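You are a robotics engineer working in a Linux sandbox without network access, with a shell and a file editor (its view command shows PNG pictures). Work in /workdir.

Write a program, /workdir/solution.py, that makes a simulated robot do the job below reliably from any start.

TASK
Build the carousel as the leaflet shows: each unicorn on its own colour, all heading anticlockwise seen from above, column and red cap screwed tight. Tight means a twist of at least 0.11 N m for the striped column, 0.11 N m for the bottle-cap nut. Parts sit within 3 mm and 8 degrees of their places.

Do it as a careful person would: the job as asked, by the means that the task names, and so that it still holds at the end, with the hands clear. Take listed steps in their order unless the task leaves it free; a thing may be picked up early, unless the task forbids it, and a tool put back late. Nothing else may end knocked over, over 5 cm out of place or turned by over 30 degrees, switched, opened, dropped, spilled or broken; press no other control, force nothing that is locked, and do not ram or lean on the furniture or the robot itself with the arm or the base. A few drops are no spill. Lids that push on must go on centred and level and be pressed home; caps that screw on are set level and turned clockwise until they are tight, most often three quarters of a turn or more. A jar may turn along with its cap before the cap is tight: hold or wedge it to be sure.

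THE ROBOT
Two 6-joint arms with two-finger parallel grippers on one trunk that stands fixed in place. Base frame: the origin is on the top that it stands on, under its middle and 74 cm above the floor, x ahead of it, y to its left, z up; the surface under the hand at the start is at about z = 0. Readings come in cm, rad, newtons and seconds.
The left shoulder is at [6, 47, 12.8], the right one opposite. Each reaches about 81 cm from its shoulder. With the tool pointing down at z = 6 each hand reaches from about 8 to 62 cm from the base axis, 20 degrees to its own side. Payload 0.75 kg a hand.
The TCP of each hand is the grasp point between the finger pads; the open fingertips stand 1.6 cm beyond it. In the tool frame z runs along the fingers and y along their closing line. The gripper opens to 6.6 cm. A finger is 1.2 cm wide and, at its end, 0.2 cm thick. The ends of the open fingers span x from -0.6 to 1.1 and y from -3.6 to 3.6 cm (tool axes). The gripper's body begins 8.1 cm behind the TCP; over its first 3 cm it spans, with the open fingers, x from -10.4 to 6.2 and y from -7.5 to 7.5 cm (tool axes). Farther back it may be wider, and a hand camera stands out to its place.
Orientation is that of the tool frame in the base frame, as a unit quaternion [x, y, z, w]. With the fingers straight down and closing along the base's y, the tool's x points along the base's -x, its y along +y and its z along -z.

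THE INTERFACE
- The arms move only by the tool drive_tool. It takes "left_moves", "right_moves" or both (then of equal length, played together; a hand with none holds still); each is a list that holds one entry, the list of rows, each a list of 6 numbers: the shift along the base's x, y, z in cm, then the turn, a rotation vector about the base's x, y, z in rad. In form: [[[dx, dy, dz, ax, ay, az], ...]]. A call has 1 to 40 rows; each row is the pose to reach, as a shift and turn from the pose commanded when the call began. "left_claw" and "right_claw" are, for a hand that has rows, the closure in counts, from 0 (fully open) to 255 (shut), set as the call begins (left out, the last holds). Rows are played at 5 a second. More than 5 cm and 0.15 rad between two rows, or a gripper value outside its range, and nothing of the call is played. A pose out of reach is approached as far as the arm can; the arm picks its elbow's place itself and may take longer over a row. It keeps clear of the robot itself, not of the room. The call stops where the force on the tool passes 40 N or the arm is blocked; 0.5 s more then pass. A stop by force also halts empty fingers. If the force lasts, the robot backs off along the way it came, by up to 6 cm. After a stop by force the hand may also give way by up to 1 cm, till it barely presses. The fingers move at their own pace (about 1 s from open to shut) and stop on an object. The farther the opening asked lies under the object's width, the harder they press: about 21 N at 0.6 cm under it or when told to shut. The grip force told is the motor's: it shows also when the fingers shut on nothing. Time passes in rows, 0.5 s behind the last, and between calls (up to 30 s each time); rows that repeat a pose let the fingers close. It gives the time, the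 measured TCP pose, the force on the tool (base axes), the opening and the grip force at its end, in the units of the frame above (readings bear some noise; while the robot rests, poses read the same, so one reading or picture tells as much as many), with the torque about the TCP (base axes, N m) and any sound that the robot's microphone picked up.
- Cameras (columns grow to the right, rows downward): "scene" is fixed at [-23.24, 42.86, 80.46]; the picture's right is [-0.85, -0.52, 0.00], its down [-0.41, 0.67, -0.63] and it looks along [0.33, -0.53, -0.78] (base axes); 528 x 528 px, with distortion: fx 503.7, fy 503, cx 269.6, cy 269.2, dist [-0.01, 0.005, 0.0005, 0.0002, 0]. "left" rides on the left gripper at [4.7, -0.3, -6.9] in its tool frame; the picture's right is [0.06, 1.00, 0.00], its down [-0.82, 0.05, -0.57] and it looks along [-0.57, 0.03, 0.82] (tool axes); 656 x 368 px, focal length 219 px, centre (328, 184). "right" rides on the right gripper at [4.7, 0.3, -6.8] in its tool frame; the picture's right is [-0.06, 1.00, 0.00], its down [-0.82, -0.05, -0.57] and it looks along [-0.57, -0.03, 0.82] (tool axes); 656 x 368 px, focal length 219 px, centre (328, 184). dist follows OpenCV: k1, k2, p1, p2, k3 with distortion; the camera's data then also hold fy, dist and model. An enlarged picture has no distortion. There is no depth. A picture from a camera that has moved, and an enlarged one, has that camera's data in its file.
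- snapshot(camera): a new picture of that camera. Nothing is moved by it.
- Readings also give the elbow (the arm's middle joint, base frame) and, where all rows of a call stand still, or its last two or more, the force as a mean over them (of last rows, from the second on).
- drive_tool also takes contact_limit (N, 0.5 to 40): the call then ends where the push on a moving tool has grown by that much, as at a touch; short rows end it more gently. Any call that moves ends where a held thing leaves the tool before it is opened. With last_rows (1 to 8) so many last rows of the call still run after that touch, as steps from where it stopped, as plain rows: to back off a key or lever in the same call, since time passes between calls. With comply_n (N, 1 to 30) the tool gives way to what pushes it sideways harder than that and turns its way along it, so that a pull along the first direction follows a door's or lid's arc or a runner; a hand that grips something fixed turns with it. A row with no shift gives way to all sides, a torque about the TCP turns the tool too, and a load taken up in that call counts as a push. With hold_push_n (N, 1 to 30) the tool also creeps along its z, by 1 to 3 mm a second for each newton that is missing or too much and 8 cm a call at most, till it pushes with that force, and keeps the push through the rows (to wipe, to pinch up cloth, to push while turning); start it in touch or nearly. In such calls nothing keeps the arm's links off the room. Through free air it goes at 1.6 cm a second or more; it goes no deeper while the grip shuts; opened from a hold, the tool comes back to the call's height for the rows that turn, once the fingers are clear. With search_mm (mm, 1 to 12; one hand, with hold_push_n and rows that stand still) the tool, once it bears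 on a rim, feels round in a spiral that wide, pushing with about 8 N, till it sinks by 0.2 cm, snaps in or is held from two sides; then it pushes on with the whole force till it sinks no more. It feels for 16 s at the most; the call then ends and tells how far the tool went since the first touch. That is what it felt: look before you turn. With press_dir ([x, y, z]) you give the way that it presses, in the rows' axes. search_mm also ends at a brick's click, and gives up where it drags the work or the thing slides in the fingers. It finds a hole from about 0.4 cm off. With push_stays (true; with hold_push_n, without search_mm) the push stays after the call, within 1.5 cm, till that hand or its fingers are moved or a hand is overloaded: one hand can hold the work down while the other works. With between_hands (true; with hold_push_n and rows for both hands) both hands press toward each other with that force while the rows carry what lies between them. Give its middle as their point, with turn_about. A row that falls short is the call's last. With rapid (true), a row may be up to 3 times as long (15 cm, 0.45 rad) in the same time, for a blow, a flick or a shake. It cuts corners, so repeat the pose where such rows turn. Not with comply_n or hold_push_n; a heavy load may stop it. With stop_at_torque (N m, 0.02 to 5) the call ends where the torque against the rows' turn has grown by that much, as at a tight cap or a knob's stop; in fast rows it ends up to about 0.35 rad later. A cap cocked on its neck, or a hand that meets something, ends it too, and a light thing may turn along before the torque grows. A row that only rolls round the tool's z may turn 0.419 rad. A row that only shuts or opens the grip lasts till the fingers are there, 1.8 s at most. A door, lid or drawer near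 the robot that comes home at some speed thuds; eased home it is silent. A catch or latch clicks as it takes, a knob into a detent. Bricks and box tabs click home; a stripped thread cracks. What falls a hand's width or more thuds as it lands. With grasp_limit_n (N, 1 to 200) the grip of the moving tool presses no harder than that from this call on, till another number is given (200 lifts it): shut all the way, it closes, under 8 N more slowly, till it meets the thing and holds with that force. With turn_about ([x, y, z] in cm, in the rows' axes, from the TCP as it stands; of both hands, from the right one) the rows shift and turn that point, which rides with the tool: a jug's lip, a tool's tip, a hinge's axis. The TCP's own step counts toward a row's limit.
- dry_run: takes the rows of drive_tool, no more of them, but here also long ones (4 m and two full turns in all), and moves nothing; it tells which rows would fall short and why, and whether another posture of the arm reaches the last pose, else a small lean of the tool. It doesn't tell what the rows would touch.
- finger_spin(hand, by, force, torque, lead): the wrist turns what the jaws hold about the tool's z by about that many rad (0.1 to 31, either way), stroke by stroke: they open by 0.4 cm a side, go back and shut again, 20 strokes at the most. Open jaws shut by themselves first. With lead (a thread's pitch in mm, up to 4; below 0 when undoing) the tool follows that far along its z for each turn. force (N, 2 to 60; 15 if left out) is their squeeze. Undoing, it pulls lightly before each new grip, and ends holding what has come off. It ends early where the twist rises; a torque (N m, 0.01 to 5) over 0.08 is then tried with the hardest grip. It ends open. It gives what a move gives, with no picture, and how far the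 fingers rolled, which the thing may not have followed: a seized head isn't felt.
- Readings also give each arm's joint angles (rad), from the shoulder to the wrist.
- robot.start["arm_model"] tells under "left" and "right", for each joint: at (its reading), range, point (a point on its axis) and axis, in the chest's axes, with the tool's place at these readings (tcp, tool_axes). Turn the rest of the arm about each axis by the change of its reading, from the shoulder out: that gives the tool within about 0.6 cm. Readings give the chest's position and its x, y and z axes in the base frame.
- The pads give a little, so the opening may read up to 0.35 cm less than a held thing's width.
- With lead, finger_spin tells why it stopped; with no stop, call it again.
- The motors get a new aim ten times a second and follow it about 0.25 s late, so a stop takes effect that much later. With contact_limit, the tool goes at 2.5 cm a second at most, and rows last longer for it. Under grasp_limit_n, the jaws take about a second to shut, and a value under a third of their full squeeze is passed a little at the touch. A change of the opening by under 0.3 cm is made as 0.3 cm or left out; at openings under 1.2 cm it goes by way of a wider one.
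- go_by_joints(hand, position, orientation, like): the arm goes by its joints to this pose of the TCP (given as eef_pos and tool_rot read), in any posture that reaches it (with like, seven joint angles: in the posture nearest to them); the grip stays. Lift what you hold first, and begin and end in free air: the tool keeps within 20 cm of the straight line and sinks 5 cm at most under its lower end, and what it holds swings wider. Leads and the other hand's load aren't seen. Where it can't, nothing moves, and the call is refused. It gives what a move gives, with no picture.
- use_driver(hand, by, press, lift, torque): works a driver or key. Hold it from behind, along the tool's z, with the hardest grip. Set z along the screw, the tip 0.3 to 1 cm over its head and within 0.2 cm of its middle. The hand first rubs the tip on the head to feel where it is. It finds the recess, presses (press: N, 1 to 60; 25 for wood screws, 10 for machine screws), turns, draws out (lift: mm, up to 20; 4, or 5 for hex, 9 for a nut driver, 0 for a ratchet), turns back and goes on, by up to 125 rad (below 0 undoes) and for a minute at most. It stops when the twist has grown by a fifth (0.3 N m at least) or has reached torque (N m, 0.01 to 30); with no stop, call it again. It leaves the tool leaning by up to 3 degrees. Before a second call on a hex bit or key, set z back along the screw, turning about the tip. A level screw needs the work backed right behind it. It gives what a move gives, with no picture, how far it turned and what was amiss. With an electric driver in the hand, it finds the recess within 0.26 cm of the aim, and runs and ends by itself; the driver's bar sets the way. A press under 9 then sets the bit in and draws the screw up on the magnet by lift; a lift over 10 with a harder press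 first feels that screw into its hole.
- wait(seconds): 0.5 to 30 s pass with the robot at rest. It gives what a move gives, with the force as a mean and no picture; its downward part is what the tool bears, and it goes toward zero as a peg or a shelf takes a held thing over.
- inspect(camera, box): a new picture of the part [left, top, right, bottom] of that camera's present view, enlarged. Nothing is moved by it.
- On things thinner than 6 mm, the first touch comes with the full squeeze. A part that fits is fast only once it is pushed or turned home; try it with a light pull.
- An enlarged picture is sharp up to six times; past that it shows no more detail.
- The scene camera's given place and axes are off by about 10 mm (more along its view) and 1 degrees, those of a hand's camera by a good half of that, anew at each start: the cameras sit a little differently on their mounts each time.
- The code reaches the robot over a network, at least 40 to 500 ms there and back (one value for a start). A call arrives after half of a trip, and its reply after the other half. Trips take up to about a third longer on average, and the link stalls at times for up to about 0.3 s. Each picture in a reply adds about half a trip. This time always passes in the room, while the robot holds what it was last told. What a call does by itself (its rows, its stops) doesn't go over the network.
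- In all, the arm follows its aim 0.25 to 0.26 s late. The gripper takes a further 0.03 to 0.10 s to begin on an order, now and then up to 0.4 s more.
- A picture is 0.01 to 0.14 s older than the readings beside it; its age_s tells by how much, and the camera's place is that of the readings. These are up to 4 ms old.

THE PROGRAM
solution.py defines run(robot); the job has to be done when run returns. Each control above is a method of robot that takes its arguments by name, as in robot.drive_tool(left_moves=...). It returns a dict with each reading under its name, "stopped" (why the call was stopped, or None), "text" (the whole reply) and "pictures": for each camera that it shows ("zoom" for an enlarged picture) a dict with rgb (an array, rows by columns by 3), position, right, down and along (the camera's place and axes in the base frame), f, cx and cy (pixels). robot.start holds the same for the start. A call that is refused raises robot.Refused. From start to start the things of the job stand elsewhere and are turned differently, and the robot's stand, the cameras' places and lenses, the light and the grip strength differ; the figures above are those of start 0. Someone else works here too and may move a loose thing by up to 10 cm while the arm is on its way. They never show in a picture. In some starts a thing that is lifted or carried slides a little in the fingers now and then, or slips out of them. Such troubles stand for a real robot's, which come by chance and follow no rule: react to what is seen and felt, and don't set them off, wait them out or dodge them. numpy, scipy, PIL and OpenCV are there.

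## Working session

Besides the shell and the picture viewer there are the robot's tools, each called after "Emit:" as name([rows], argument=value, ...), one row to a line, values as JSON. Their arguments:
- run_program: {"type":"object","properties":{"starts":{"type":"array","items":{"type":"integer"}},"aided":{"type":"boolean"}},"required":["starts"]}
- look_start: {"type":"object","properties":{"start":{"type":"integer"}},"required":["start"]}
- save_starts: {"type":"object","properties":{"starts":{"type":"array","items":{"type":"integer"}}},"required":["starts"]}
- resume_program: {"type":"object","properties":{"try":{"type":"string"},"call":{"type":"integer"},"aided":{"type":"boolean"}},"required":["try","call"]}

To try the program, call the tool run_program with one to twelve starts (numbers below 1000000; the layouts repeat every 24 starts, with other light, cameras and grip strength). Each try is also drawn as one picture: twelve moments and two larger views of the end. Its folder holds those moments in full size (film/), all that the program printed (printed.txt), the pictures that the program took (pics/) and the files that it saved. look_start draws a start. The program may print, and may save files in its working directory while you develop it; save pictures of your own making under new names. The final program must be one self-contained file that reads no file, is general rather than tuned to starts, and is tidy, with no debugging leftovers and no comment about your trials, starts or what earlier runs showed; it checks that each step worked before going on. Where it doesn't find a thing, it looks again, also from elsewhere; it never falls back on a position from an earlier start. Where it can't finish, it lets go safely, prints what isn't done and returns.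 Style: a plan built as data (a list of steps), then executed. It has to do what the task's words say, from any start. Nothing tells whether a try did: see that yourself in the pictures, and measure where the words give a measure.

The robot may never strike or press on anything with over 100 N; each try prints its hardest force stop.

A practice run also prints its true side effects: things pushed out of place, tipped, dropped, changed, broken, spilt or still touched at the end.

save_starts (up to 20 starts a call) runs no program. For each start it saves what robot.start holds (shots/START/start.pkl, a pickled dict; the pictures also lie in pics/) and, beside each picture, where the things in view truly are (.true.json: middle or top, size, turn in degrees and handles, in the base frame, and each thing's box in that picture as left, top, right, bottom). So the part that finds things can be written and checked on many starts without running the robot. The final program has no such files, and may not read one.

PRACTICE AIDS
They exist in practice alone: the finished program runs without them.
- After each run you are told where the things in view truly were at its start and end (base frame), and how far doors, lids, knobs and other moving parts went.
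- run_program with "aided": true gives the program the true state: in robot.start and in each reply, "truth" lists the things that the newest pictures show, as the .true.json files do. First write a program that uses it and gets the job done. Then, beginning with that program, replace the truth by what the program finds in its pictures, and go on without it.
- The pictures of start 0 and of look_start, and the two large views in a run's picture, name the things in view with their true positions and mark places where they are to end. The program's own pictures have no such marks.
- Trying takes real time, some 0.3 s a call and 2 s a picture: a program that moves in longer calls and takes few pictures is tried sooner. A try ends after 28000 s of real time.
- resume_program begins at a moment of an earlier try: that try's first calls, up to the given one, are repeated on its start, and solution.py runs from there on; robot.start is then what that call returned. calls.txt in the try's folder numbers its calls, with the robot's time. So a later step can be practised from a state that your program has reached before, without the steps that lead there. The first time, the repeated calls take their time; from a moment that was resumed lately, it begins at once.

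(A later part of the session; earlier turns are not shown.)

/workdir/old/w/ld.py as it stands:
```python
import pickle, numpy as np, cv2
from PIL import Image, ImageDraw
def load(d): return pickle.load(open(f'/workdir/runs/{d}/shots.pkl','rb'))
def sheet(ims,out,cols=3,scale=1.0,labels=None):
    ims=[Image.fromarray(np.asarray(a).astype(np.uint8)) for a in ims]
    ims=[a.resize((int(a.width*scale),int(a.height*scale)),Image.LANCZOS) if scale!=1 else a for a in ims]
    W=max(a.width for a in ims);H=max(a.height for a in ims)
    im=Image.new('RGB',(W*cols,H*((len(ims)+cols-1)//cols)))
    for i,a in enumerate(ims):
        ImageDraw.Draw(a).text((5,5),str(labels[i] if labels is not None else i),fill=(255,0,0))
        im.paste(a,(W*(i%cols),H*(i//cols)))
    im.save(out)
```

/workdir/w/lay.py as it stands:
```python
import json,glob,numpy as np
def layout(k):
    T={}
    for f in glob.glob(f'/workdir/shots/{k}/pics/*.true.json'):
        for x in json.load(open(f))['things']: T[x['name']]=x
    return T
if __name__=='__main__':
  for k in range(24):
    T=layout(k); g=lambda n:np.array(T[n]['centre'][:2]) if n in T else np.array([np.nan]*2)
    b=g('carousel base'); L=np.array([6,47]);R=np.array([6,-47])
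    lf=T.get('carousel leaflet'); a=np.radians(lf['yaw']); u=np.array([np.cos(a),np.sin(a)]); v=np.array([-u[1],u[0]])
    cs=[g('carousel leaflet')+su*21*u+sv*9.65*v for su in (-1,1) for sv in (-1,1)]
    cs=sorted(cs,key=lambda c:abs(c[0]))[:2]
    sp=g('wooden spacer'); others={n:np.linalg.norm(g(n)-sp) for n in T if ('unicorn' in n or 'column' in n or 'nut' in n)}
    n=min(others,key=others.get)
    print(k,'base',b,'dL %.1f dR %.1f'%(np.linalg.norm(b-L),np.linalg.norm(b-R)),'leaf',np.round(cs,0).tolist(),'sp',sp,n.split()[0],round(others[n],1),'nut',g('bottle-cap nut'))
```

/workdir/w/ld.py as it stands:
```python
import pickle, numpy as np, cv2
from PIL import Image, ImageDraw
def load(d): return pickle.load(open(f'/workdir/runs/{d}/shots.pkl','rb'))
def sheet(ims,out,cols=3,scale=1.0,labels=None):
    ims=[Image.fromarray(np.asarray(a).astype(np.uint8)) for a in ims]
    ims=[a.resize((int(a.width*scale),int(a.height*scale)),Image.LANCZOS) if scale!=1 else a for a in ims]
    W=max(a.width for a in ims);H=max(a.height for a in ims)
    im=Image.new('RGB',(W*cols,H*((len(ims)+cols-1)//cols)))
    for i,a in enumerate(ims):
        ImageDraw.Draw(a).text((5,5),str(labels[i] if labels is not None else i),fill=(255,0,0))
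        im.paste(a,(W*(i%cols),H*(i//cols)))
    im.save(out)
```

```bash
cd /workdir; cat s/d_arm.py
```

```text
# ---------------------------------------------------------------- the arms

JOINTS = [0, 1, 3, 4, 5, 6]
OPEN = 6.6
TIP = 1.6  # the fingertips, beyond the grasp point


def finger_outline(opening):
    """The edges of both fingers that the hand's camera sees, in the tool frame."""
    edges = []
    for sign in (-1, 1):
        near, far, root, back, heel = (np.array([x, sign * (y + opening / 2), z]) for x, y, z in (
            (.99, -.005, 1.61), (.031, -.018, 1.594), (-1.549, .426, -2.7), (.989, .193, 1.61), (1.557, 1.432, -1.2)))
        edges += [line(.9 * near + .1 * far, .1 * near + .9 * far, 14, (0, -sign, 0), 'black', 'lit', darker=1),
                  line(.97 * far + .03 * root, root, 40, (0, -sign, 0), 'black', 'lit', darker=1),
                  line(.97 * back + .03 * heel, heel, 40, (1, 0, 0), 'black', 'lit', darker=1)]
    return edges


def cover_fingers(view, opening):
    """Masks the fingers in a view from their own hand, given in the tool frame."""
    corners = np.array([(.99, 0, 1.61), (.03, 0, 1.59), (-2.7, .75, -5.8), (-2.7, 20, -5.8), (1.8, 40, -2.3),
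                        (1.8, 1.9, -2.3), (.99, .19, 1.61)]) + [0, opening / 2, 0]
    for sign in (-1, 1):
        uv = np.round(view.project(corners * [1, sign, 1])).clip(-30000, 30000).astype(np.int32)
        cv2.fillPoly(view.covered, [uv], 1)
        cv2.polylines(view.covered, [uv], True, 1, 5)


# The hand's convex pieces, each between two rectangles (x, x, y, y, z): finger, its root, rail, camera, motor, wrist.
HAND = np.array([((0, 1, 0, .2, TIP), (-2.7, 2.8, 0, 3.2, -6)), ((-2.7, 2.8, 0, 3.2, -6), (-2.7, 2.8, 0, 3.2, -8)),
                 ((-2.7, 2.7, -7.5, 7.5, -8.1), (-3.5, 3.5, -7.5, 7.5, -12)),
                 ((3.2, 6.2, -2.2, 2.2, -6.5), (3.2, 6.5, -2.2, 2.2, -11)),
                 ((-10.4, -3.5, -2.5, 2.5, -9), (-10.4, -3.5, -2.5, 2.5, -15)),
                 ((-3.5, 3.5, -3.5, 3.5, -12), (-3.5, 3.5, -3.5, 3.5, -23))])


def hand_pieces(opening):
    """Points that fill each piece of the hand."""
    pieces = [np.array([(x, y, z) for x0, x1, y0, y1, z in np.linspace(*piece, 4)
                        for x in (x0, (x0 + x1) / 2, x1) for y in (y0, (y0 + y1) / 2, y1)]) for piece in HAND]
    return [(piece + [0, opening / 2, 0]) * [1, sign, 1] for piece in pieces[:2] for sign in (-1, 1)] + pieces[2:]


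def hand_distance(X, opening):
    """How far points, given in the tool frame, lie from the hand."""
    x, y, z = X[:, 0], np.abs(X[:, 1]) - opening / 2 * (np.arange(len(HAND)) < 2)[:, None], X[:, 2]
    front, back = HAND.transpose(1, 2, 0)[..., None]
    x0, x1, y0, y1, z0 = front + (back - front) * ramp(z, front[4], back[4])
    return np.sqrt(((x - x.clip(x0, x1)) ** 2 + (y - y.clip(y0, y1)) ** 2 + (z - z0) ** 2).min(0))


class Arm:
    """One arm with its camera. Its poses are the true ones, as far as the flaws of its joints are known."""

    def __init__(self, robot, readings, side):
        self.robot, self.readings, self.side = robot, readings, side
        model = robot.start['arm_model'][side]
        chest = pose(readings['chest position'], np.transpose(readings['chest axes']))
        self.zero, self.limits = np.array(model['at'])[JOINTS], np.array(model['range'])[JOINTS]
        self.limits[3:5] = [-1.9, 1.9], [.3, self.limits[4, 1]]
        self.pivots = moved(chest, model['point'])[JOINTS]
        self.axes = unit(np.array(model['axis'])[JOINTS] @ chest[:3, :3].T)
        self.home = chest @ pose(model['tcp'], Rotation.from_matrix(np.transpose(model['tool_axes'])).as_matrix())
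        self.shoulder = self.pivots[1]
        self.flaws = np.zeros(12)  # each joint's offset, then its sag under load
        self.lens = View(robot.start['pictures'][side]).moved(inv(self.chain(self.q)[0]))  # in the tool frame
        self.sign = np.sign(self.shoulder[1])
        self.tint = np.ones(3, np.float32)  # the camera's colour cast
        self.load, self.grip = None, None  # the part in the hand, and its pose in the tool frame

    def reading(self, name):
        return np.array(self.readings[f'{self.side}_{name}'])

    def call(self, control, **arguments):
        reply = getattr(self.robot, control)(**arguments)
        self.readings.update({key: value for key, value in reply.items() if key != 'pictures'})
        if self.load:
            self.load.T = self.tool @ self.grip
        return reply

    def chain(self, q):
        """The tool's pose and Jacobian of a flawless arm."""
        T, pivots, axes = np.eye(4), np.zeros((6, 3)), np.zeros((6, 3))
        for i in range(6):
            pivots[i], axes[i] = moved(T, self.pivots[i]), T[:3, :3] @ self.axes[i]
            R = cv2.Rodrigues(axes[i] * (q[i] - self.zero[i]))[0]
            T = pose(pivots[i] - R @ pivots[i], R) @ T
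        T = T @ self.home
        return T, np.r_[np.cross(axes, T[:3, 3] - pivots).T, axes.T]

    def bend(self, q):
        """By how much the joints stand off their readings."""
        T, J = self.chain(q)
        load = J.T @ np.r_[-UP, np.cross(T[:3, :3] @ [-1, 0, -12], -UP)] / 40
        return self.flaws[:6] + self.flaws[6:] * load

    def tool_at(self, q):
        return self.chain(q + self.bend(q))[0]

    @property
    def q(self):
        q = self.reading('joint angles')[JOINTS]
        T, J = self.chain(q)
        return q + np.linalg.lstsq(J[:3], self.reading('eef_pos') - T[:3, 3], rcond=.05)[0]

    @property
    def tool(self):
        return self.tool_at(self.q)

    @property
    def opening(self):
        return float(self.reading('opening'))

    def solve(self, T, near=None):
        """The joint readings that put the tool at T, or None if it is out of reach."""
        wrist = moved(T, [0, 0, -norm(self.home[:3, 3] - self.pivots[4])]) - self.shoulder
        if norm(wrist) > norm(self.pivots[2] - self.shoulder) + norm(self.pivots[4] - self.pivots[2]) - .4:
            return None
        if near is None:
            was = self.pivots[4] - self.shoulder
            swing = wrap(np.arctan2(wrist[1], wrist[0]) - np.arctan2(was[1], was[0])) * self.axes[0, 2]
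            q = np.array([self.zero[0] + swing, norm(wrist) / 30 - 1.5, 3.6 - norm(wrist) / 22, 0, 1.5, 0])
            q[5] = rotvec(inv(self.chain(q)[0]) @ T)[2] * np.sign(self.axes[5] @ self.home[:3, 2])
        else:
            q = near + self.bend(near)
        weights = np.repeat([1, 20], 3)
        for _ in range(40):
            there, J = self.chain(q)
            miss, J = gap_to(there, T) * weights, J * weights[:, None]
            if norm(miss) < .003:
                q = q - self.bend(q - self.bend(q))
                q = wrap(q) if near is None else q
                return q if (q > self.limits[:, 0] + .03).all() and (q < self.limits[:, 1] - .03).all() else None
            step = np.linalg.solve(J.T @ J + .3 * np.eye(6), J.T @ miss)
            q += step * min(1, .4 / np.abs(step).max())
        return None

    def ease(self, q):
        """A mark for a posture: 0 for a comfortable one, less for one that is stretched or twisted."""
        return -float(3 * ramp(q[2], .7, .2) + ramp(abs(q[5]), .5, 3) + ramp(abs(q[3]), .5, 1.8) + 2 * ramp(q[4], .7, .3))

    def straight(self, q, T, pace=1.):
        """Joint readings along the straight way from q to T, or None."""
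        start, path = self.tool_at(q), []
        gap = gap_to(start, T)
        n = int(max(norm(gap[:3]) / pace, norm(gap[3:]) / .12)) + 1
        for i in range(n):
            q = self.solve(between(start, T, (i + 1) / n), q)
            if q is None:
                return None
            path.append(q)
        return path

    def swing(self, a, b):
        """Joint readings along the way by the joints from a to b."""
        poses = [self.chain(q)[0] for q in np.linspace(a, b, 9)]
        gaps = np.array([gap_to(A, B) for A, B in zip(poses, poses[1:])])
        n = int(8 * max(norm(gaps[:, :3]).max() / 3.5, norm(gaps[:, 3:]).max() / .14)) + 1
        return list(np.linspace(a, b, n + 1)[1:])

    def play(self, path, opening=None, **options):
        """Moves along a list of joint readings. Gives the reply of the last call."""
        start = self.chain(self.q)[0]
        if opening is not None:
            options[f'{self.side}_claw'] = int(round(255 * (1 - min(opening, OPEN) / OPEN)))
        for first in range(0, len(path), 20):
            poses = [self.chain(q)[0] for q in path[first:first + 20]]
            rows = [gap_to(start, T).tolist() for T in poses]
            reply, start = self.call('drive_tool', **{f'{self.side}_moves': [rows]}, **options), poses[-1]
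            if reply['stopped']:
                break
        return reply

    def slide(self, T, pace=1., **options):
        path = self.straight(self.q, T, pace)
        if path is None:
            raise Trouble(f'the {self.side} hand cannot reach that far')
        return self.play(path, **options)

    def set_opening(self, opening, **options):
        self.play([self.q] * (6 if abs(opening - self.opening) > 2.5 else 4), opening, **options)

    def settle(self, T, within=.1, tries=4):
        """Comes to T with the play of each joint taken up for a move straight down."""
        q = self.solve(T, self.q)
        if q is None:
            raise Trouble(f'the {self.side} hand cannot reach that far')
        rates = np.linalg.solve(self.chain(q)[1], np.r_[-UP, 0, 0, 0])
        back = np.where(rates > -.001, -1, 1) * np.array([.008, .026, .016, .012, .018, .012])
        way_in = [q + share * back for share in (1.5, 1.5, 1.2, .9, .7, .5, .35, .2, .1, .05, 0, 0)]
        for _ in range(tries):
            self.play(self.swing(self.q, way_in[0]) + way_in)
            point = self.grip[:3, 3] if self.load else np.zeros(3)
            if norm((moved(self.tool, point) - moved(T, point)) * [1, 1, .5]) < within:
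                break

    def aimed(self, point, yaw, elevation, distance, off=20):
        """The tool pose from which the camera looks down at a point, off degrees beside the fingers' direction."""
        T, slope = hand_pose((0, 0, 0), yaw, 90 - elevation - off), np.radians(elevation)
        eye = point - distance * (bearing(yaw) * np.cos(slope) - UP * np.sin(slope))
        return shifted(T, eye - moved(T, self.lens.T[:3, 3]))

    def heading(self, point):
        """The yaw of the way from the shoulder to a point."""
        return np.degrees(np.arctan2(point[1] - self.shoulder[1], point[0] - self.shoulder[0]))

    def body(self):
        """Points on the hand and the forearm."""
        tool = self.tool
        forearm = np.linspace(moved(tool, [0, 0, -20]), self.reading('elbow'), 10)
        return np.concatenate([moved(tool, piece) for piece in hand_pieces(self.opening)]
                              + [forearm + 3 * way for way in np.r_[np.eye(3), -np.eye(3)]])

    def picture(self, box=None):
        """A picture whose camera pose is given in the tool frame, as mounted by design."""
        if box is None:
            view = View(self.call('snapshot', camera=self.side)['pictures'][self.side])
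        else:
            view = View(self.call('inspect', camera=self.side, box=[int(round(b)) for b in box])['pictures']['zoom'])
        return view.moved(inv(self.chain(self.q)[0]))

    def find_mount(self):
        """Works out from the fingers' outlines how the camera really sits on the hand."""
        self.set_opening(OPEN)
        self.lens = self.picture()
        middle = self.lens.project([0, 0, 0])
        shots = [(self.lens, self.opening)]
        for opening in (4.5, 2.5):
            self.set_opening(opening)
            shots.append((self.picture(np.r_[middle - [131, 74], middle + [131, 74]]), self.opening))
        fits = [Fit([self.lens], lambda eye: finger_outline(shots[0][1]), pose((x, y, z)), (.5, .01))
                for x in (-.7, 0, .7) for y in (-.7, 0, .7) for z in (-.4, .4)]
        best = max(fits, key=lambda fit: fit.support)
        x = np.r_[best.T[:3, 3], rotvec(best.T)]
        for reach in (4, 2):
            finds = [find_edges(view, finger_outline(opening), pose(x[:3], x[3:]), reach)[0] for view, opening in shots]

            def misses(x):
                return np.concatenate([x / np.repeat([.45, .01], 3)] + [
                    ((uv - view.project(moved(pose(x[:3], x[3:]), X))) * normal).sum(1) / .4
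                    for (view, _), (X, uv, normal, _) in zip(shots, finds)])
            x = least_squares(misses, x, loss='soft_l1').x
        self.lens = self.lens.moved(inv(pose(x[:3], x[3:])))
        return best.share

    def look(self, at=None):
        """A view in the base frame with the fingers masked, enlarged to the points given."""
        tool, box = self.tool, None
        if at is not None:
            size = np.array(self.lens.covered.shape[::-1])
            uv = self.lens.project(moved(inv(tool), at)).clip(0, size)
            span = np.maximum(uv.max(0) - uv.min(0), size / 5)
            span = size * (span / size).max()
            corner = ((uv.max(0) + uv.min(0) - span) / 2).clip(0, size - span)
            box = np.r_[corner, corner + span] if span[0] < .9 * size[0] else None
        view = self.picture(box)
        view.T, view.image = self.lens.T, view.image / self.tint
        cover_fingers(view, self.opening)
        view.arm, view.q = self, self.q
        return view.moved(tool)
```

```bash
cd /workdir; cat s/e_cell.py
```

```text
# ---------------------------------------------------------------- the table and the ways about it

BOARD = .6  # the top of the boards that the parts lie on


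class Cell:
    """Both arms, and what is known of the parts on the table."""

    def __init__(self, robot):
        readings = dict(robot.start)
        self.arms = [Arm(robot, readings, side) for side in ('left', 'right')]
        self.base, self.deck, self.canopy, self.column = Base(), Deck(), Canopy(), Column()
        self.unicorns, self.cap, self.spacer = [Unicorn(colour) for colour in COLOURS], Cap(), Spacer()
        self.parts = [self.base, self.deck, self.canopy, self.column, *self.unicorns, self.cap, self.spacer]
        self.fixtures = [Trunk()]
        self.fixtures[0].T = pose()
        self.built = [self.base]

    def other(self, arm):
        return self.arms[arm is self.arms[0]]

    def known(self, *but):
        return [part for part in self.parts + self.fixtures if part.T is not None and part not in but]

    def gauge(self, arm, opening=None, skip=(), floor=True):
        """A function that tells how far the hand and its load keep from all else at a tool pose."""
        opening = arm.opening if opening is None else opening
        cloud = np.concatenate([moved(part.T, part.skin) for part in self.known(arm.load, *skip)] + [self.other(arm).body()])
        own = np.concatenate(hand_pieces(opening) + ([moved(arm.grip, arm.load.skin)] if arm.load else []))
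        ground = -9 if not floor else BOARD + (12.4 if self.column.T is None else 1.5)

        def room(T):
            near, X = moved(inv(T), cloud[norm(cloud - moved(T, [0, 0, -7])) < 20]), moved(T, own)
            leaflet = np.maximum(30 + X[:, 2] / 3 - X[:, 0], X[:, 2] - 27.5).min()
            gaps = [4, X[:, 2].min() - ground, leaflet if leaflet > 1 else np.exp((leaflet - 1) / 6)]
            if len(near):
                gaps.append(hand_distance(near, opening).min())
                gaps += [arm.load.distance(moved(inv(arm.grip), near)).min()] if arm.load else []
            return min(gaps)
        return room

    def rest_pose(self, arm):
        return hand_pose((19, 28 * arm.sign, 24), -70 * arm.sign)

    def travel(self, arm, T):
        """Takes the hand to T by a way that keeps clear of everything."""
        start, goal, room = arm.q, arm.solve(T), self.gauge(arm)
        if goal is None:
            raise Trouble(f'the {arm.side} hand cannot reach that far')
        ends = [(arm.tool, start), (T, goal)]
        lifts = [[(rise, arm.solve(shifted(end, rise * way), q)) for rise in (0, 4, 8, 13)
                  for way in [UP, unit(arm.shoulder * [1, 1, 0] - end[:3, 3] * [1, 1, 0]) + .5 * UP][:1 + (rise > 0)]]
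                 for end, q in ends]
        routes = [(a + b + extra, [start, p, *via, q, goal]) for a, p in lifts[0] for b, q in lifts[1]
                  if p is not None and q is not None for extra, via in ((0, []), (15, [arm.solve(self.rest_pose(arm))]))]
        at_ends, best = [(end[:3, 3], room(end)) for end, _ in ends], (.3, None)
        for _, stops in sorted(routes, key=lambda route: route[0]):
            path, worst = [q for a, b in zip(stops, stops[1:]) if norm(a - b) > .01 for q in arm.swing(a, b)] or [goal], 9
            for q in path:
                there = arm.tool_at(q)
                wanted = min(2.5, *(.8 * gap + .25 * norm(there[:3, 3] - end) for end, gap in at_ends))
                worst = min(worst, (room(there) + .01) / (max(wanted, 0) + .01))
                if worst < best[0]:
                    break
            best = max(best, (worst, path), key=lambda choice: choice[0])
            if worst >= 1:
                break
        if best[1] is None:
            raise Trouble(f'there is no free way for the {arm.side} hand')
        reply = arm.play(best[1])
        if reply['stopped'] or norm(gap_to(arm.tool, T)[:3]) > 3.5:
            raise Trouble(f'the {arm.side} hand was held up on its way')

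    def rest(self, arm):
        if norm(gap_to(arm.tool, self.rest_pose(arm))) > 3:
            self.travel(arm, self.rest_pose(arm))

    def free(self, arm, poses, gap=1.5):
        """Those of the tool poses that the hand can take."""
        room = self.gauge(arm)
        return (T for T in poses if room(T) > gap and arm.solve(T) is not None)

    # ------------------------------------------------------------ seeing

    def look(self, arm, at=None):
        """A view with the other hand masked as well."""
        view, other = arm.look(at), self.other(arm)
        for piece in hand_pieces(other.opening):
            view.cover(moved(other.tool, piece))
        return view

    def outline(self, parts, T):
        """The outline of these parts in the frame T, without what other parts hide, as a function of the eye."""
        bodies = [(part, inv(T) @ part.T) for part in self.known()]

        def outline(eye):
            edges = []
            for part, local in bodies:
                if part in parts:
                    own = merged([edge.moved(local) for edge in part.outline(moved(inv(local), eye))])
                    X = np.concatenate([edge.X for edge in own])
                    hidden = np.any([other.hides(moved(inv(L), X), moved(inv(L), eye), .04)
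                                     for other, L in bodies if other is not part], axis=0)
                    for edge, gone in zip(own, np.split(hidden, np.cumsum([len(edge.X) for edge in own]))):
                        edge.shown &= ~gone
                    edges += own
            return edges
        return outline

    def search(self, views, part, low, high):
        """The best pose of a loose part between two corners of the table, and how well the views bear it out."""
        others = [other for other in self.known(part) if other.size > 13]
        best, was = (0, 0, None), part.T
        for score, guess in candidates(views, part, (*low, BOARD - .1), (*high, BOARD), others):
            part.T = guess
            outline = self.outline([part], guess)
            near = [view for view in views if view.sees(view.project(part.frame(0))).mean() > .4]
            if near and score > .5 * best[1]:
                starts = [guess @ yawed(turn) for turn in ((-12, 0, 12) if part in self.unicorns else (0,))]
                T = max((Fit(near, outline, start, (.7, part.slack), .7) for start in starts), key=lambda fit: fit.merit).T
                fits = [Fit([view], outline, T, (.2, .02), .3) for view in near]
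                share = sum(fit.support for fit in fits) / (sum(fit.sought for fit in fits) + 10)
                best = max(best, (share, score, T), key=lambda found: found[0] ** 2 * found[1])
        part.T = was
        return best

    def find_base(self, view):
        """The fit of the base in a view whose pose may be well off, or None."""
        guesses = [T for _, T in candidates([view], self.base, (8, -16, 0), (32, 16, 0), most=2)]
        fits = [Fit([view], self.base.outline, shifted(T, way), (2, (.08, .08, .001)), 1.5)
                for T in guesses for way in (0 * UP, 1.5 * UP, -1.5 * UP)]
        return max((fit for fit in fits if fit.share > .6), key=lambda fit: fit.merit, default=None)

    def calibrate(self):
        """Finds the base, and each arm's flaws from how the base's look changes with the posture."""
        sightings = []
        for arm in self.arms:
            self.rest(arm)
        for arm in self.arms:
            arm.find_mount()
            arm.set_opening(OPEN)
            for turn, elevation, distance in ((0, 60, 28), (0, 45, 38), (50, 58, 24), (0, 82, 21), (-55, 60, 24), (-130, 88, 24),
                                              (110, 80, 26), (0, 55, 26)):
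                middle = 2 * UP + (self.base.place if sightings else [19, 0, 0])
                poses = [arm.aimed(middle, arm.heading(middle) + arm.sign * turn, elevation, distance + more) for more in (0, 4, 8)]
                for T in self.free(arm, poses):
                    self.travel(arm, T)
                    view = self.look(arm, self.base.frame(3) if sightings else None)
                    fit = self.find_base(view)
                    if fit:
                        sightings.append((arm, view.q, inv(arm.tool_at(view.q)) @ fit.T))
                        self.adjust(sightings)
                        table = view.project(moved(fit.T, rings(60, (9.3, 0), (10, 0))))
                        table = view.image[view.pixels(table)][view.sees(table)]
                        arm.tint *= np.median(table / (table.mean(1, keepdims=True) + 1e-3), axis=0) ** .7
                    break
            self.rest(arm)
        return sightings

    def adjust(self, sightings):
        """Sets the flaws with which all sightings show one base flat on the table. Gives how far off each one is."""
        def misses(x):
            for arm, flaws in zip(self.arms, x[:24].reshape(2, 12)):
                arm.flaws = flaws
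            seen = [arm.tool_at(q) @ T for arm, q, T in sightings]
            return np.concatenate([np.r_[(T[:3, 3] - [*x[24:], 0]) / .1, T[:2, 2] / .005] for T in seen] + [x[:24] / .03])
        arm, q, T = sightings[-1]
        x = least_squares(misses, np.r_[self.arms[0].flaws, self.arms[1].flaws, moved(arm.tool_at(q), T[:3, 3])[:2]],
                          x_scale=np.repeat([.03, 1], [24, 2]), ftol=1e-3, loss='soft_l1', f_scale=1.5).x
        self.base.T = pose([*x[24:], 0])
        return norm(misses(x)[:-24].reshape(-1, 5))

    def views_of(self, arm, middle, radius, ways):
        """Views of a patch of the table from these directions: yaw, elevation and distance."""
        views = []
        for yaw, elevation, distance in ways:
            poses = [arm.aimed(np.r_[middle[:2], 3], yaw, elevation + steeper, distance + more, 20)
                     for more in (0, 4, 8) for steeper in (0, 12)]
            for T in self.free(arm, poses):
                self.travel(arm, T)
                views.append(self.look(arm, np.r_[middle[:2], 3] + ring(8) * radius))
                break
        return views

    def survey(self):
        """Finds the loose parts."""
        sides = []
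        for arm in self.arms:
            sides.append([view for x, y, yaw, elevation in ((12, 22, -90, 68), (10, 25, -175, 60), (12, 26, 90, 75), (18, 24, -5, 60))
                          for view in self.views_of(arm, (x, y * arm.sign), 18, [(yaw * arm.sign, elevation, 33)])])
            self.rest(arm)
        for part in self.parts[1:]:
            found = [(*self.search(views, part, (-8, 24 * arm.sign - 20), (40, 24 * arm.sign + 20)), arm, views)
                     for arm, views in zip(self.arms, sides)]
            share, score, part.T, arm, views = max(found, key=lambda f: f[0] ** 2 * f[1])
            if share < .35 and part.T is not None:
                views += self.views_of(arm, part.place, 8, [(arm.heading(part.place) + turn, 55, 24) for turn in (-70, 0, 70)])
                share, score, part.T = self.search(views, part, part.place[:2] - 10, part.place[:2] + 10)
            if share < .3:
                raise Trouble(f'the {part.name} is nowhere to be seen')
```

```bash
cd /workdir; cat s/f_job.py s/dev.py s/exp4.py; cat w/lb.py
```

```text
# ---------------------------------------------------------------- taking and placing

class Job(Cell):
    """The moves that build the carousel."""

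    def seat(self, part):
        """Where the part belongs."""
        if part in self.unicorns:
            return self.deck.T @ self.deck.slot(part.colour)
        return self.base.T @ pose(part.level * UP)

    def entry(self, part):
        """How far above its seat the part begins to engage."""
        if part in self.unicorns:
            return SLOT_TOP - .46
        return (7.6 if part.level < 7.6 else self.column.level + 12.4) - part.level

    def settings(self, arm, part, grip):
        """The part's poses at its seat that the hand can serve with this grip, each with a mark for how well."""
        held, arm.load, arm.grip = (arm.load, arm.grip), part, grip
        room = self.gauge(arm, part.width + 1.2, [self.base, self.spacer, self.deck][:2 + (part is not self.spacer)], False)
        arm.load, arm.grip = held
        seat, marks = self.seat(part), []
        for T in [seat] if part in self.unicorns else [seat @ yawed(yaw) for yaw in range(0, 360, 15)]:
            tool = T @ inv(grip)
            q = arm.solve(raised(tool, self.entry(part) + 1.5))
            if q is not None and arm.solve(tool, q) is not None:
                marks.append((arm.ease(q) + min(self.hand_room(arm, tool, part.width + 1.2, part), 2), T))
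        return sorted(marks, key=lambda mark: -mark[0])

    def hand_room(self, arm, T, opening, part):
        held, arm.load = arm.load, None
        room = self.gauge(arm, opening, [part], False)(T)
        arm.load = held
        return room

    def choose_grasp(self, arm, part):
        """The best tool pose for taking the part, in the part's frame."""
        room, best = self.gauge(arm, part.width + 1.6, [part], False), (-9, None)
        setting = {}
        for grasp in part.grasps():
            T = part.T @ grasp
            gap = min(room(T), room(raised(T, 3)))
            q = arm.solve(T) if gap > .15 and min(gap, 1.5) > best[0] - 2 else None
            if q is not None:
                key = tuple(np.round(grasp[2, :3], 2)) + (round(yaw_of(grasp @ pose(turn=(0, np.pi, 0)))),) * (part in self.unicorns)
                if key not in setting:
                    setting[key] = max([mark for mark, _ in self.settings(arm, part, inv(grasp))], default=-9)
                mark = 2 * min(gap, 1.5) + arm.ease(q) + setting[key] - tilt_of(T @ pose(turn=(0, np.pi, 0))) / 60
                best = max(best, (mark, grasp), key=lambda choice: choice[0])
        if best[1] is None:
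            raise Trouble(f'the {arm.side} hand cannot get at the {part.name}')
        return best[1]

    def refit(self, arm, part, reach=.7):
        """Looks at a part that should be near where it is believed to be. Tells whether it is."""
        view = self.look(arm, part.frame(reach + .5))
        fit = Fit([view], self.outline([part], part.T), part.T, ((reach, reach, .25), part.slack), reach)
        if fit.share > .5 and fit.support > 12:
            part.T = fit.T
            return True
        return False

    def pick(self, arm, part):
        grasp = self.choose_grasp(arm, part)
        arm.set_opening(min(part.width + 2.4, OPEN) if part in self.unicorns else OPEN)
        top = part.skin[:, 2].max() - grasp[2, 3] + TIP
        self.travel(arm, raised(part.T @ grasp, max(top, 3) + 3))
        if not self.refit(arm, part):
            raise Trouble(f'the {part.name} is not where it was')
        arm.set_opening(part.width + 1.6)
        arm.settle(raised(part.T @ grasp, 2.5))
        if not self.refit(arm, part, .4):
            raise Trouble(f'the {part.name} is not where it was')
        arm.settle(raised(part.T @ grasp, 1.5))
        arm.slide(part.T @ grasp, .4)
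        arm.set_opening(0)
        if abs(arm.opening + .1 - part.width) > .35:
            raise Trouble(f'the fingers missed the {part.name}')
        arm.load, arm.grip = part, inv(arm.tool) @ part.T
        arm.grip[1, 3] = 0
        arm.slide(raised(arm.tool, 2.5), .5)
        arm.slide(raised(arm.tool, 3), 1.5)

    def watch(self, arm, points, across, elevations):
        """Puts a hand where its camera sees these points, looking as nearly along the line across as it can."""
        middle, choices = points.mean(0), []
        for yaw in arm.heading(middle) + np.arange(-105, 106, 15):
            for elevation in elevations:
                for distance in (19, 23, 27):
                    poses = [arm.aimed(middle, yaw, elevation, distance, off) for off in (15, 30, 42)]
                    eye = moved(poses[0], arm.lens.T[:3, 3])
                    hidden = np.any([part.hides(moved(inv(part.T), points), moved(inv(part.T), eye), .12)
                                     for part in self.known()], axis=0).mean()
                    mark = min(abs(bearing(yaw) @ across), .9) - 3 * hidden - distance / 50 - abs(elevation - elevations[0]) / 100
                    choices += [(mark - k / 20, T) for k, T in enumerate(poses)]
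        for T in self.free(arm, (T for _, T in sorted(choices, key=lambda choice: -choice[0])), 3):
            return self.travel(arm, T)
        raise Trouble(f'the {arm.side} hand finds no place to watch from')

    def register(self, view, parts, at):
        """The move that takes these parts of the carousel to where the view shows them, or None."""
        slack = (.5, (.012, .012, .03 if self.deck in parts else .001))
        fit = Fit([view], self.outline(parts, at), at, slack, .7)
        return fit.T @ inv(at) if fit.share > .5 and fit.support > 20 else None

    def shift_built(self, move):
        for part in self.built:
            part.T = move @ part.T

    def measure(self, arm, watcher, marks):
        """Sees with both hands how the held part stands to the marks, which are parts of the carousel."""
        part = arm.load
        scene = np.concatenate([mark.frame(.3) for mark in marks] + [part.frame(.5)])
        at, views = raised(self.seat(part), self.entry(part)), []
        if part.size < 13 or part is self.column:
            view = self.look(arm, scene)
            move = self.register(view, marks, at)
            if move is not None:
                self.shift_built(move)
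                at = move @ at
                views.append(view.moved(inv(arm.tool)))
        view = self.look(watcher, scene)
        move = self.register(view, marks, at)
        if move is None:
            raise Trouble('the carousel is not where it was')
        views.append(view.moved(inv(arm.tool) @ inv(move)))
        part.T = arm.tool @ arm.grip
        fit = Fit(views, self.outline([part], part.T), arm.grip, (.4, (.05, .05, part.slack[2] / 5)), .7)
        if fit.share < .4:
            raise Trouble(f'the {part.name} is not in the hand as it should be')
        arm.grip = fit.T
        part.T = arm.tool @ arm.grip

    def line_up(self, arm, watcher, marks, turn, height, within):
        """Brings the held part to that height straight above its seat."""
        part = arm.load
        for _ in range(5):
            self.measure(arm, watcher, marks)
            goal = raised(self.seat(part) @ turn, height)
            miss = gap_to(part.T, goal)
            good = norm(miss[:2]) < .25 and norm(miss[3:5]) < .03 and abs(miss[2]) < .5
            arm.settle(goal @ inv(arm.grip), within)
            if good:
                return
        raise Trouble(f'the {part.name} cannot be lined up')

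    def bring(self, arm, part, marks):
        """Carries the held part over its seat and lines it up. Gives its turn there."""
        watcher = self.other(arm)
        self.rest(watcher)
        settings = self.settings(arm, part, arm.grip)
        if not settings:
            raise Trouble(f'the {arm.side} hand cannot bring the {part.name} to its place')
        turn = inv(self.seat(part)) @ settings[0][1]
        hover = raised(settings[0][1], self.entry(part) + 1.5)
        self.travel(arm, hover @ inv(arm.grip))
        arm.settle(raised(hover, -.5) @ inv(arm.grip), .3)
        points = moved(hover, np.outer([-1.6, -1, -.5, 0], UP))
        self.watch(watcher, points, arm.tool[:3, 1], (22, 14, 30) if part.size < 13 else (8, 3, 13))
        self.line_up(arm, watcher, marks, turn, self.entry(part) + .7, .06)
        return turn

    def release(self, arm):
        part = arm.load
        arm.load = None
        arm.set_opening(part.width + 1.6)
        arm.slide(raised(arm.tool, 3.5), 1)


# ================================================================ development only
import pickle, time, traceback, sys
SHOTS = []
_look = Arm.look
def _look2(self, at=None):
    v = _look(self, at)
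    f = sys._getframe(2).f_code.co_name
    SHOTS.append(dict(rgb=v.image.astype(np.uint8), f=v.focal, c=v.centre, T=v.T, lens=self.lens.T, q=v.q, side=self.side, opening=self.opening,
                      covered=np.packbits(v.covered), tag=f, truth=self.readings.get('truth'), time=self.readings['time'], flaws=self.flaws.copy(),
                      tool=self.tool, parts={p.name: p.T for p in CELL[0].parts} if CELL else None))
    v.n = len(SHOTS) - 1
    return v
Arm.look = _look2
CELL = []
_look3 = Cell.look
def _look4(self, arm, at=None):
    v = _look3(self, arm, at)
    SHOTS[-1].update(covered=np.packbits(v.covered), tag=sys._getframe(1).f_code.co_name)
    return v
Cell.look = _look4
_init = Cell.__init__
def _init2(self, robot):
    _init(self, robot); CELL[:] = [self]
Cell.__init__ = _init2
def save(robot, **more):
    pickle.dump(dict(shots=SHOTS, start={k: v for k, v in robot.start.items() if k != 'pictures'}, **more), open('shots.pkl', 'wb'))
def r2(x, n=2):
    return np.round(np.asarray(x, float), n).tolist()
def show(T):
    return f'{r2(T[:3,3])} yaw {yaw_of(T):.1f} tilt {r2(np.degrees(T[:2,2]),1)}'
def showgap(g):
    return f'{r2(g[:3])} {r2(np.degrees(g[3:]),1)}'
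def now():
    return CELL[0].arms[0].readings['time']
def trace(cls, name, after=None):
    inner = getattr(cls, name)
    def outer(self, *a, **k):
        r = inner(self, *a, **k)
        print(f'{now():.0f} {name}', after(self, r, *a, **k) if after else '')
        return r
    setattr(cls, name, outer)
_fit = Fit.__init__
FITS = []
def _fit2(self, views, outline, guess, *a, **k):
    _fit(self, views, outline, guess, *a, **k)
    FITS.append(f'[#{",".join(str(getattr(v, "n", "")) for v in views)} sh {self.share:.2f} sup {self.support:.0f} d {showgap(gap_to(guess, self.T))}]')
Fit.__init__ = _fit2
def lastfits(n):
    return ' '.join(FITS[-n:])
def force(a):
    return f"F {r2(a.reading('wrist_force'), 1)} M {r2(a.reading('wrist_torque'))} open {a.opening}"
def tru(name):
    for s in SHOTS[::-1]:
        for x in s['truth'] or []:
            if name in x['name']:
                return x
trace(Job, 'refit', lambda s, r, arm, part, *a: f'{part.name} {r} {lastfits(1)}')
trace(Job, 'register', lambda s, r, *a: lastfits(1))
trace(Job, 'measure', lambda s, r, arm, *a: f'{lastfits(1)} off {showgap(gap_to(s.seat(arm.load), arm.load.T))}')
trace(Job, 'pick', lambda s, r, arm, part: f'{part.name} grip {r2(arm.grip[:3, 3])} {r2(arm.grip[:3, 2])} {force(arm)}')
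trace(Job, 'watch', lambda s, r, arm, *a: f'{r2(arm.tool[:3, 3], 1)} {r2(arm.tool[:3, 2])}')
trace(Arm, 'settle', lambda s, r, T, *a: f'{showgap(gap_to(T, s.tool))} {force(s)}')
def state(c):
    return dict(parts={p.name: p.T for p in c.parts}, built=[p.name for p in c.built], fixtures=[f.T for f in c.fixtures],
                arms=[dict(flaws=a.flaws, lens=a.lens.T, tint=a.tint, load=a.load and a.load.name, grip=a.grip) for a in c.arms])
CALLS = [0]
_call = Arm.call
def _call2(self, control, **k):
    CALLS[0] += 1
    return _call(self, control, **k)
Arm.call = _call2
STATES = {}
def mark(c, label):
    STATES[CALLS[0]] = pickle.loads(pickle.dumps(state(c)))
    print(f'== {label}: call {CALLS[0]} t {now():.0f}')
def run(robot):
    c = Job(robot)
    try:
        S = c.calibrate()
        print('n', len(S), 'miss', r2(c.adjust(S), 1), 'base', r2(c.base.place), [r2(a.tint) for a in c.arms])
        c.survey()
        mark(c, 'survey')
        for part in (c.spacer, c.deck, c.column):
            arm = c.arms[int(part.place[1] < 0)]
            c.pick(arm, part)
            mark(c, 'picked')
            turn = c.bring(arm, part, [c.base] + [c.deck] * (part is c.column))
            mark(c, 'brought')
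            if part is c.column:
                break
            seat = c.seat(part) @ turn
            for h in (c.entry(part) - .5, .6, 0):
                r = arm.slide(raised(seat, h) @ inv(arm.grip), .3, contact_limit=10)
                print('down', h, r['stopped'], showgap(gap_to(seat, part.T)), force(arm))
            c.release(arm)
            part.T = seat
            c.built.append(part)
            c.refit(c.other(arm), part)
            part.T = seat
            c.rest(arm)
            mark(c, 'placed')
    except Exception:
        traceback.print_exc()
    save(robot, states=STATES)
import os,sys,pickle,glob
os.chdir('/workdir/w')
for f in sorted(glob.glob('/workdir/s/[a-z]_*.py')): exec(compile(open(f).read(),f,'exec'))
from ld import load,sheet
def r2(x,n=2): return np.round(np.asarray(x,float),n).tolist()
def show(T): return f'{r2(T[:3,3])} yaw {yaw_of(T):.1f} tilt {r2(np.degrees(T[:2,2]),1)}'
def view_of(s):
    if 'position' in s: return View(s)
    v=View.__new__(View); v.image=s['rgb'].astype(np.float32); v.focal=s['f']; v.centre=s['c']; v.T=s['T']; v.maps={}
    v.covered=np.unpackbits(s['covered'])[:v.image[...,0].size].reshape(v.image.shape[:2]); v.q=s.get('q'); return v
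def truth(L,name):
    if isinstance(L,dict): L=L['start']['truth']
    return [x for x in L if name in x['name']][0]
def draw(view,outline,T,k=1,mask=False,reach=3):
    im=view.image.copy()
    if mask: im[view.covered>0]=im[view.covered>0]*.6+[0,0,80]
    im=cv2.resize(im.clip(0,255).astype(np.uint8),None,fx=k,fy=k,interpolation=cv2.INTER_CUBIC)
    if outline is None: return im
    E=outline(view.eye(T))
    dot=lambda u,c,r:cv2.circle(im,tuple(np.round(((u+.5)*k-.5)*16).astype(int)),r,c,-1,cv2.LINE_AA,4)
    for e in E:
        for u in view.project(moved(T,e.X[e.shown])):
            if np.abs(u).max()<5000: dot(u,(255,0,0),14)
    for u in find_edges(view,E,T,reach)[0][1]: dot(u,(0,255,0),10)
    return im
class Stub:
    def __init__(s,D,k=0):
        s.start=dict(D['start'],pictures=pickle.load(open(f'/workdir/shots/{k}/start.pkl','rb'))['pictures'])
def cell_of(D):
    c=Cell(Stub(D))
    for a in c.arms:
        sh=[s for s in D['shots'] if s['side']==a.side]
        if sh: a.lens.T=sh[-1]['lens']; a.flaws=sh[-1]['flaws']
    return c
def load2(d): return pickle.load(open(f'/workdir/runs/{d}/shots2.pkl','rb'))
TN={'spacer':'spacer','cap':'nut','deck':'carousel deck','canopy':'striped canopy','column':'column','base':'carousel base'}
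def true_pose(D,part):
    t=truth(D,TN.get(part.name) or part.colour+' carousel'); c=np.array(t['centre']); h=t['size'][2]
    return yawed(t['yaw']-90*(part.name=='deck'),c-[0,0,h/2]),t
def job_of(D,s=None):
    c=Job(Stub(D)); s=s or D['shots'][-1]
    for p in c.parts: p.T=s['parts'][p.name]
    return c
def part_of(c,name): return [p for p in c.parts if p.name.startswith(name)][0]
def overlay(D,i,names,mask=True,k=1,reach=.6):
    """fits each named part alone and draws it"""
    s=D['shots'][i]; c=job_of(D,s); v=view_of(s); E=[]; txt=str(i)
    for n in names:
        p=part_of(c,n); o=c.outline([p],p.T); f=Fit([v],o,p.T,(.5,p.slack),reach); txt+=f' {n} {f.share:.2f} {f.support:.0f}'
        E+=[e.moved(f.T) for e in o(v.eye(f.T))]
    return draw(v,lambda e:E,pose(),k,mask),txt
```

```bash
cd /workdir; cat s/mk.sh; cat w/ld.py w/fake.py w/t2.py; ls runs; cat shots/0/pics/000_scene.true.json | head -c 5000
```

```text
#!/bin/sh
cd /workdir/s; cat [a-z]_*.py "$@" > ../solution.py; python3 -m py_compile ../solution.py
import pickle, numpy as np, cv2
from PIL import Image, ImageDraw
def load(d): return pickle.load(open(f'/workdir/runs/{d}/shots.pkl','rb'))
def sheet(ims,out,cols=3,scale=1.0,labels=None):
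    ims=[Image.fromarray(np.asarray(a).astype(np.uint8)) for a in ims]
    ims=[a.resize((int(a.width*scale),int(a.height*scale)),Image.LANCZOS) if scale!=1 else a for a in ims]
    W=max(a.width for a in ims);H=max(a.height for a in ims)
    im=Image.new('RGB',(W*cols,H*((len(ims)+cols-1)//cols)))
    for i,a in enumerate(ims):
        ImageDraw.Draw(a).text((5,5),str(labels[i] if labels is not None else i),fill=(255,0,0))
        im.paste(a,(W*(i%cols),H*(i//cols)))
    im.save(out)
"""kinematic stand-in for the robot, to catch coding errors offline"""
exec(open('lb.py').read())
class Fake:
    class Refused(Exception): pass
    def __init__(s,k):
        s.start=pickle.load(open(f'/workdir/shots/{k}/start.pkl','rb'))
        s.rd=dict(s.start); s.arms={h:Arm(s,s.rd,h) for h in ('left','right')}; s.n=0
    def reply(s,**k):
        return dict({a:b for a,b in s.rd.items() if a!='pictures'},stopped=None,text='',**k)
    def drive_tool(s,**k):
        s.n+=1
        for h,a in s.arms.items():
            if h+'_claw' in k: s.rd[h+'_opening']=6.6*(1-k[h+'_claw']/255)
            if h+'_moves' in k:
                q=a.q; T0=a.chain(q)[0]; last=T0
                for r in k[h+'_moves'][0]:
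                    T=pose(T0[:3,3]+r[:3],pose(turn=r[3:])[:3,:3]@T0[:3,:3]); g=gap_to(last,T); assert norm(g[:3])<5 and norm(g[3:])<.15,g
                    last=T; q2=a.solve(T,q); q=q if q2 is None else q2
                j=np.array(s.rd[h+'_joint angles']); j[JOINTS]=q; s.rd[h+'_joint angles']=j.tolist(); s.rd[h+'_eef_pos']=a.chain(q)[0][:3,3].tolist()
                s.rd['time']+=.2*len(k[h+'_moves'][0])+.7
        return s.reply()
    def pic(s,camera):
        a=s.arms[camera]; T=a.chain(a.q)[0]@a.lens.T
        return dict(s.start['pictures'][camera],position=T[:3,3],right=T[:3,0],down=T[:3,1],along=T[:3,2])
    def snapshot(s,camera): return s.reply(pictures={camera:s.pic(camera)})
    def inspect(s,camera,box): return s.reply(pictures={'zoom':s.pic(camera)})
exec(open('fake.py').read())
import time
def setup(k):
    r=Fake(k); c=Job(r); D={'start':{'truth':list(layout(k).values())}}
    for p in c.parts: p.T=true_pose(D,p)[0]
    for a in c.arms: c.rest(a)
    return c
from lay import layout
Job.refit=lambda *a:True
Job.measure=lambda *a:None
_so=Arm.set_opening
def so(s,o,**k):
    _so(s,o or W[0],**k)
Arm.set_opening=so
W=[0]
if __name__=='__main__':
  for k in map(int,sys.argv[1:]):
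    c=setup(k); t=time.time(); txt=str(k)
    for part in [c.spacer,c.deck,c.column,*c.unicorns,c.canopy,c.cap]:
        arm=c.arms[int(part.place[1]<0)]; W[0]=part.width
        try:
            c.pick(arm,part); txt+=f' |{part.name[:3]} {tilt_of(arm.grip@pose(turn=(0,np.pi,0))):.0f}'
            turn=c.bring(arm,part,[]); seat=c.seat(part)@turn; arm.slide(seat@inv(arm.grip)); txt+=f' r{c.hand_room(arm,arm.tool,part.width+1.2,part):.1f} e{arm.ease(arm.q):.1f}'
            c.release(arm)
        except Trouble as e:
            txt+=f' !{e}'; arm.load=None; part.T=c.seat(part)
        c.built.append(part)
    print(txt,'%.0f'%(time.time()-t))
003_start23
004_start1
005_start1
006_start1
007_start1
007_start4
008_start1
008_start13
009_start1
010_start1
011_start0
011_start10
011_start13
011_start2
011_start23
011_start3
011_start5
011_start7
012_start13
012_start5
{"time_s": 0.0, "things": [{"name": "carousel base", "centre": [17.3, -3.3, 3.8], "size": [16.0, 16.0, 7.6], "yaw": 42.0, "tilt": 0, "foot_top_z": [0.0, 7.6], "box": [176, 257, 258, 327]}, {"name": "wooden spacer", "centre": [-1.3, 25.5, 1.2], "size": [2.6, 2.6, 1.4], "yaw": 87.0, "tilt": 24, "foot_top_z": [0.0, 2.3], "box": [201, 459, 219, 478]}, {"name": "carousel deck", "centre": [4.5, -29.4, 1.6], "size": [13.8, 13.9, 2.0], "yaw": 94.0, "tilt": 0, "foot_top_z": [0.6, 2.6], "box": [303, 208, 368, 257]}, {"name": "pink carousel unicorn", "centre": [8.5, 24.2, 4.2], "size": [4.8, 0.4, 7.1], "yaw": -95.0, "tilt": 1, "foot_top_z": [0.6, 7.7], "box": [149, 402, 172, 437]}, {"name": "yellow carousel unicorn", "centre": [2.5, 24.7, 4.2], "size": [4.8, 0.4, 7.1], "yaw": -95.0, "tilt": 1, "foot_top_z": [0.6, 7.7], "box": [178, 424, 201, 459]}, {"name": "green carousel unicorn", "centre": [14.5, 23.7, 4.2], "size": [4.8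, 0.4, 7.1], "yaw": -95.0, "tilt": 1, "foot_top_z": [0.6, 7.7], "box": [121, 382, 144, 415]}, {"name": "blue carousel unicorn", "centre": [7.8, 15.2, 4.2], "size": [4.8, 0.4, 7.1], "yaw": -95.0, "tilt": 1, "foot_top_z": [0.6, 7.7], "box": [188, 360, 208, 393]}, {"name": "purple carousel unicorn", "centre": [13.7, 14.8, 4.2], "size": [4.8, 0.4, 7.1], "yaw": -95.0, "tilt": 1, "foot_top_z": [0.6, 7.7], "box": [161, 341, 182, 374]}, {"name": "striped canopy", "centre": [21.7, -31.0, 3.0], "size": [14.4, 14.4, 4.8], "yaw": -88.0, "tilt": 0, "foot_top_z": [0.6, 5.4], "box": [239, 177, 302, 224]}, {"name": "striped column", "centre": [21.8, 14.1, 6.8], "size": [2.5, 2.5, 12.4], "yaw": 85.0, "tilt": 0, "foot_top_z": [0.6, 13.0], "box": [124, 307, 149, 354]}, {"name": "bottle-cap nut", "centre": [21.6, 26.8, 1.3], "size": [3.0, 3.0, 1.4], "yaw": 143.0, "tilt": 0, "foot_top_z": [0.6, 2.1], "box": [82, 393, 103, 413]}, {"name": "carousel leaflet", "centre": [46.6, -3.6, 13.3], "size": [42.0, 19.3, 26.5], "yaw": -101.0, "tilt": 0, "foot_top_z": [0.0, 26.5], "box": [10, 90, 208, 322]}, {"name": "canopy board", "centre": [12.0, -25.9, 0.3], "size": [17.0, 33.0, 0.6], "yaw": -91.0, "tilt": 0, "foot_top_z": [0.0, 0.6], "box": [213, 200, 383, 290]}, {"name": "rider board", "centre": [12.7, 19.4, 1.1], "size": [17.0, 28.0, 2.1], "yaw": -95.0, "tilt": 0, "foot_top_z": [0.0, 2.1], "box": [70, 321, 260, 488]}]}
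```

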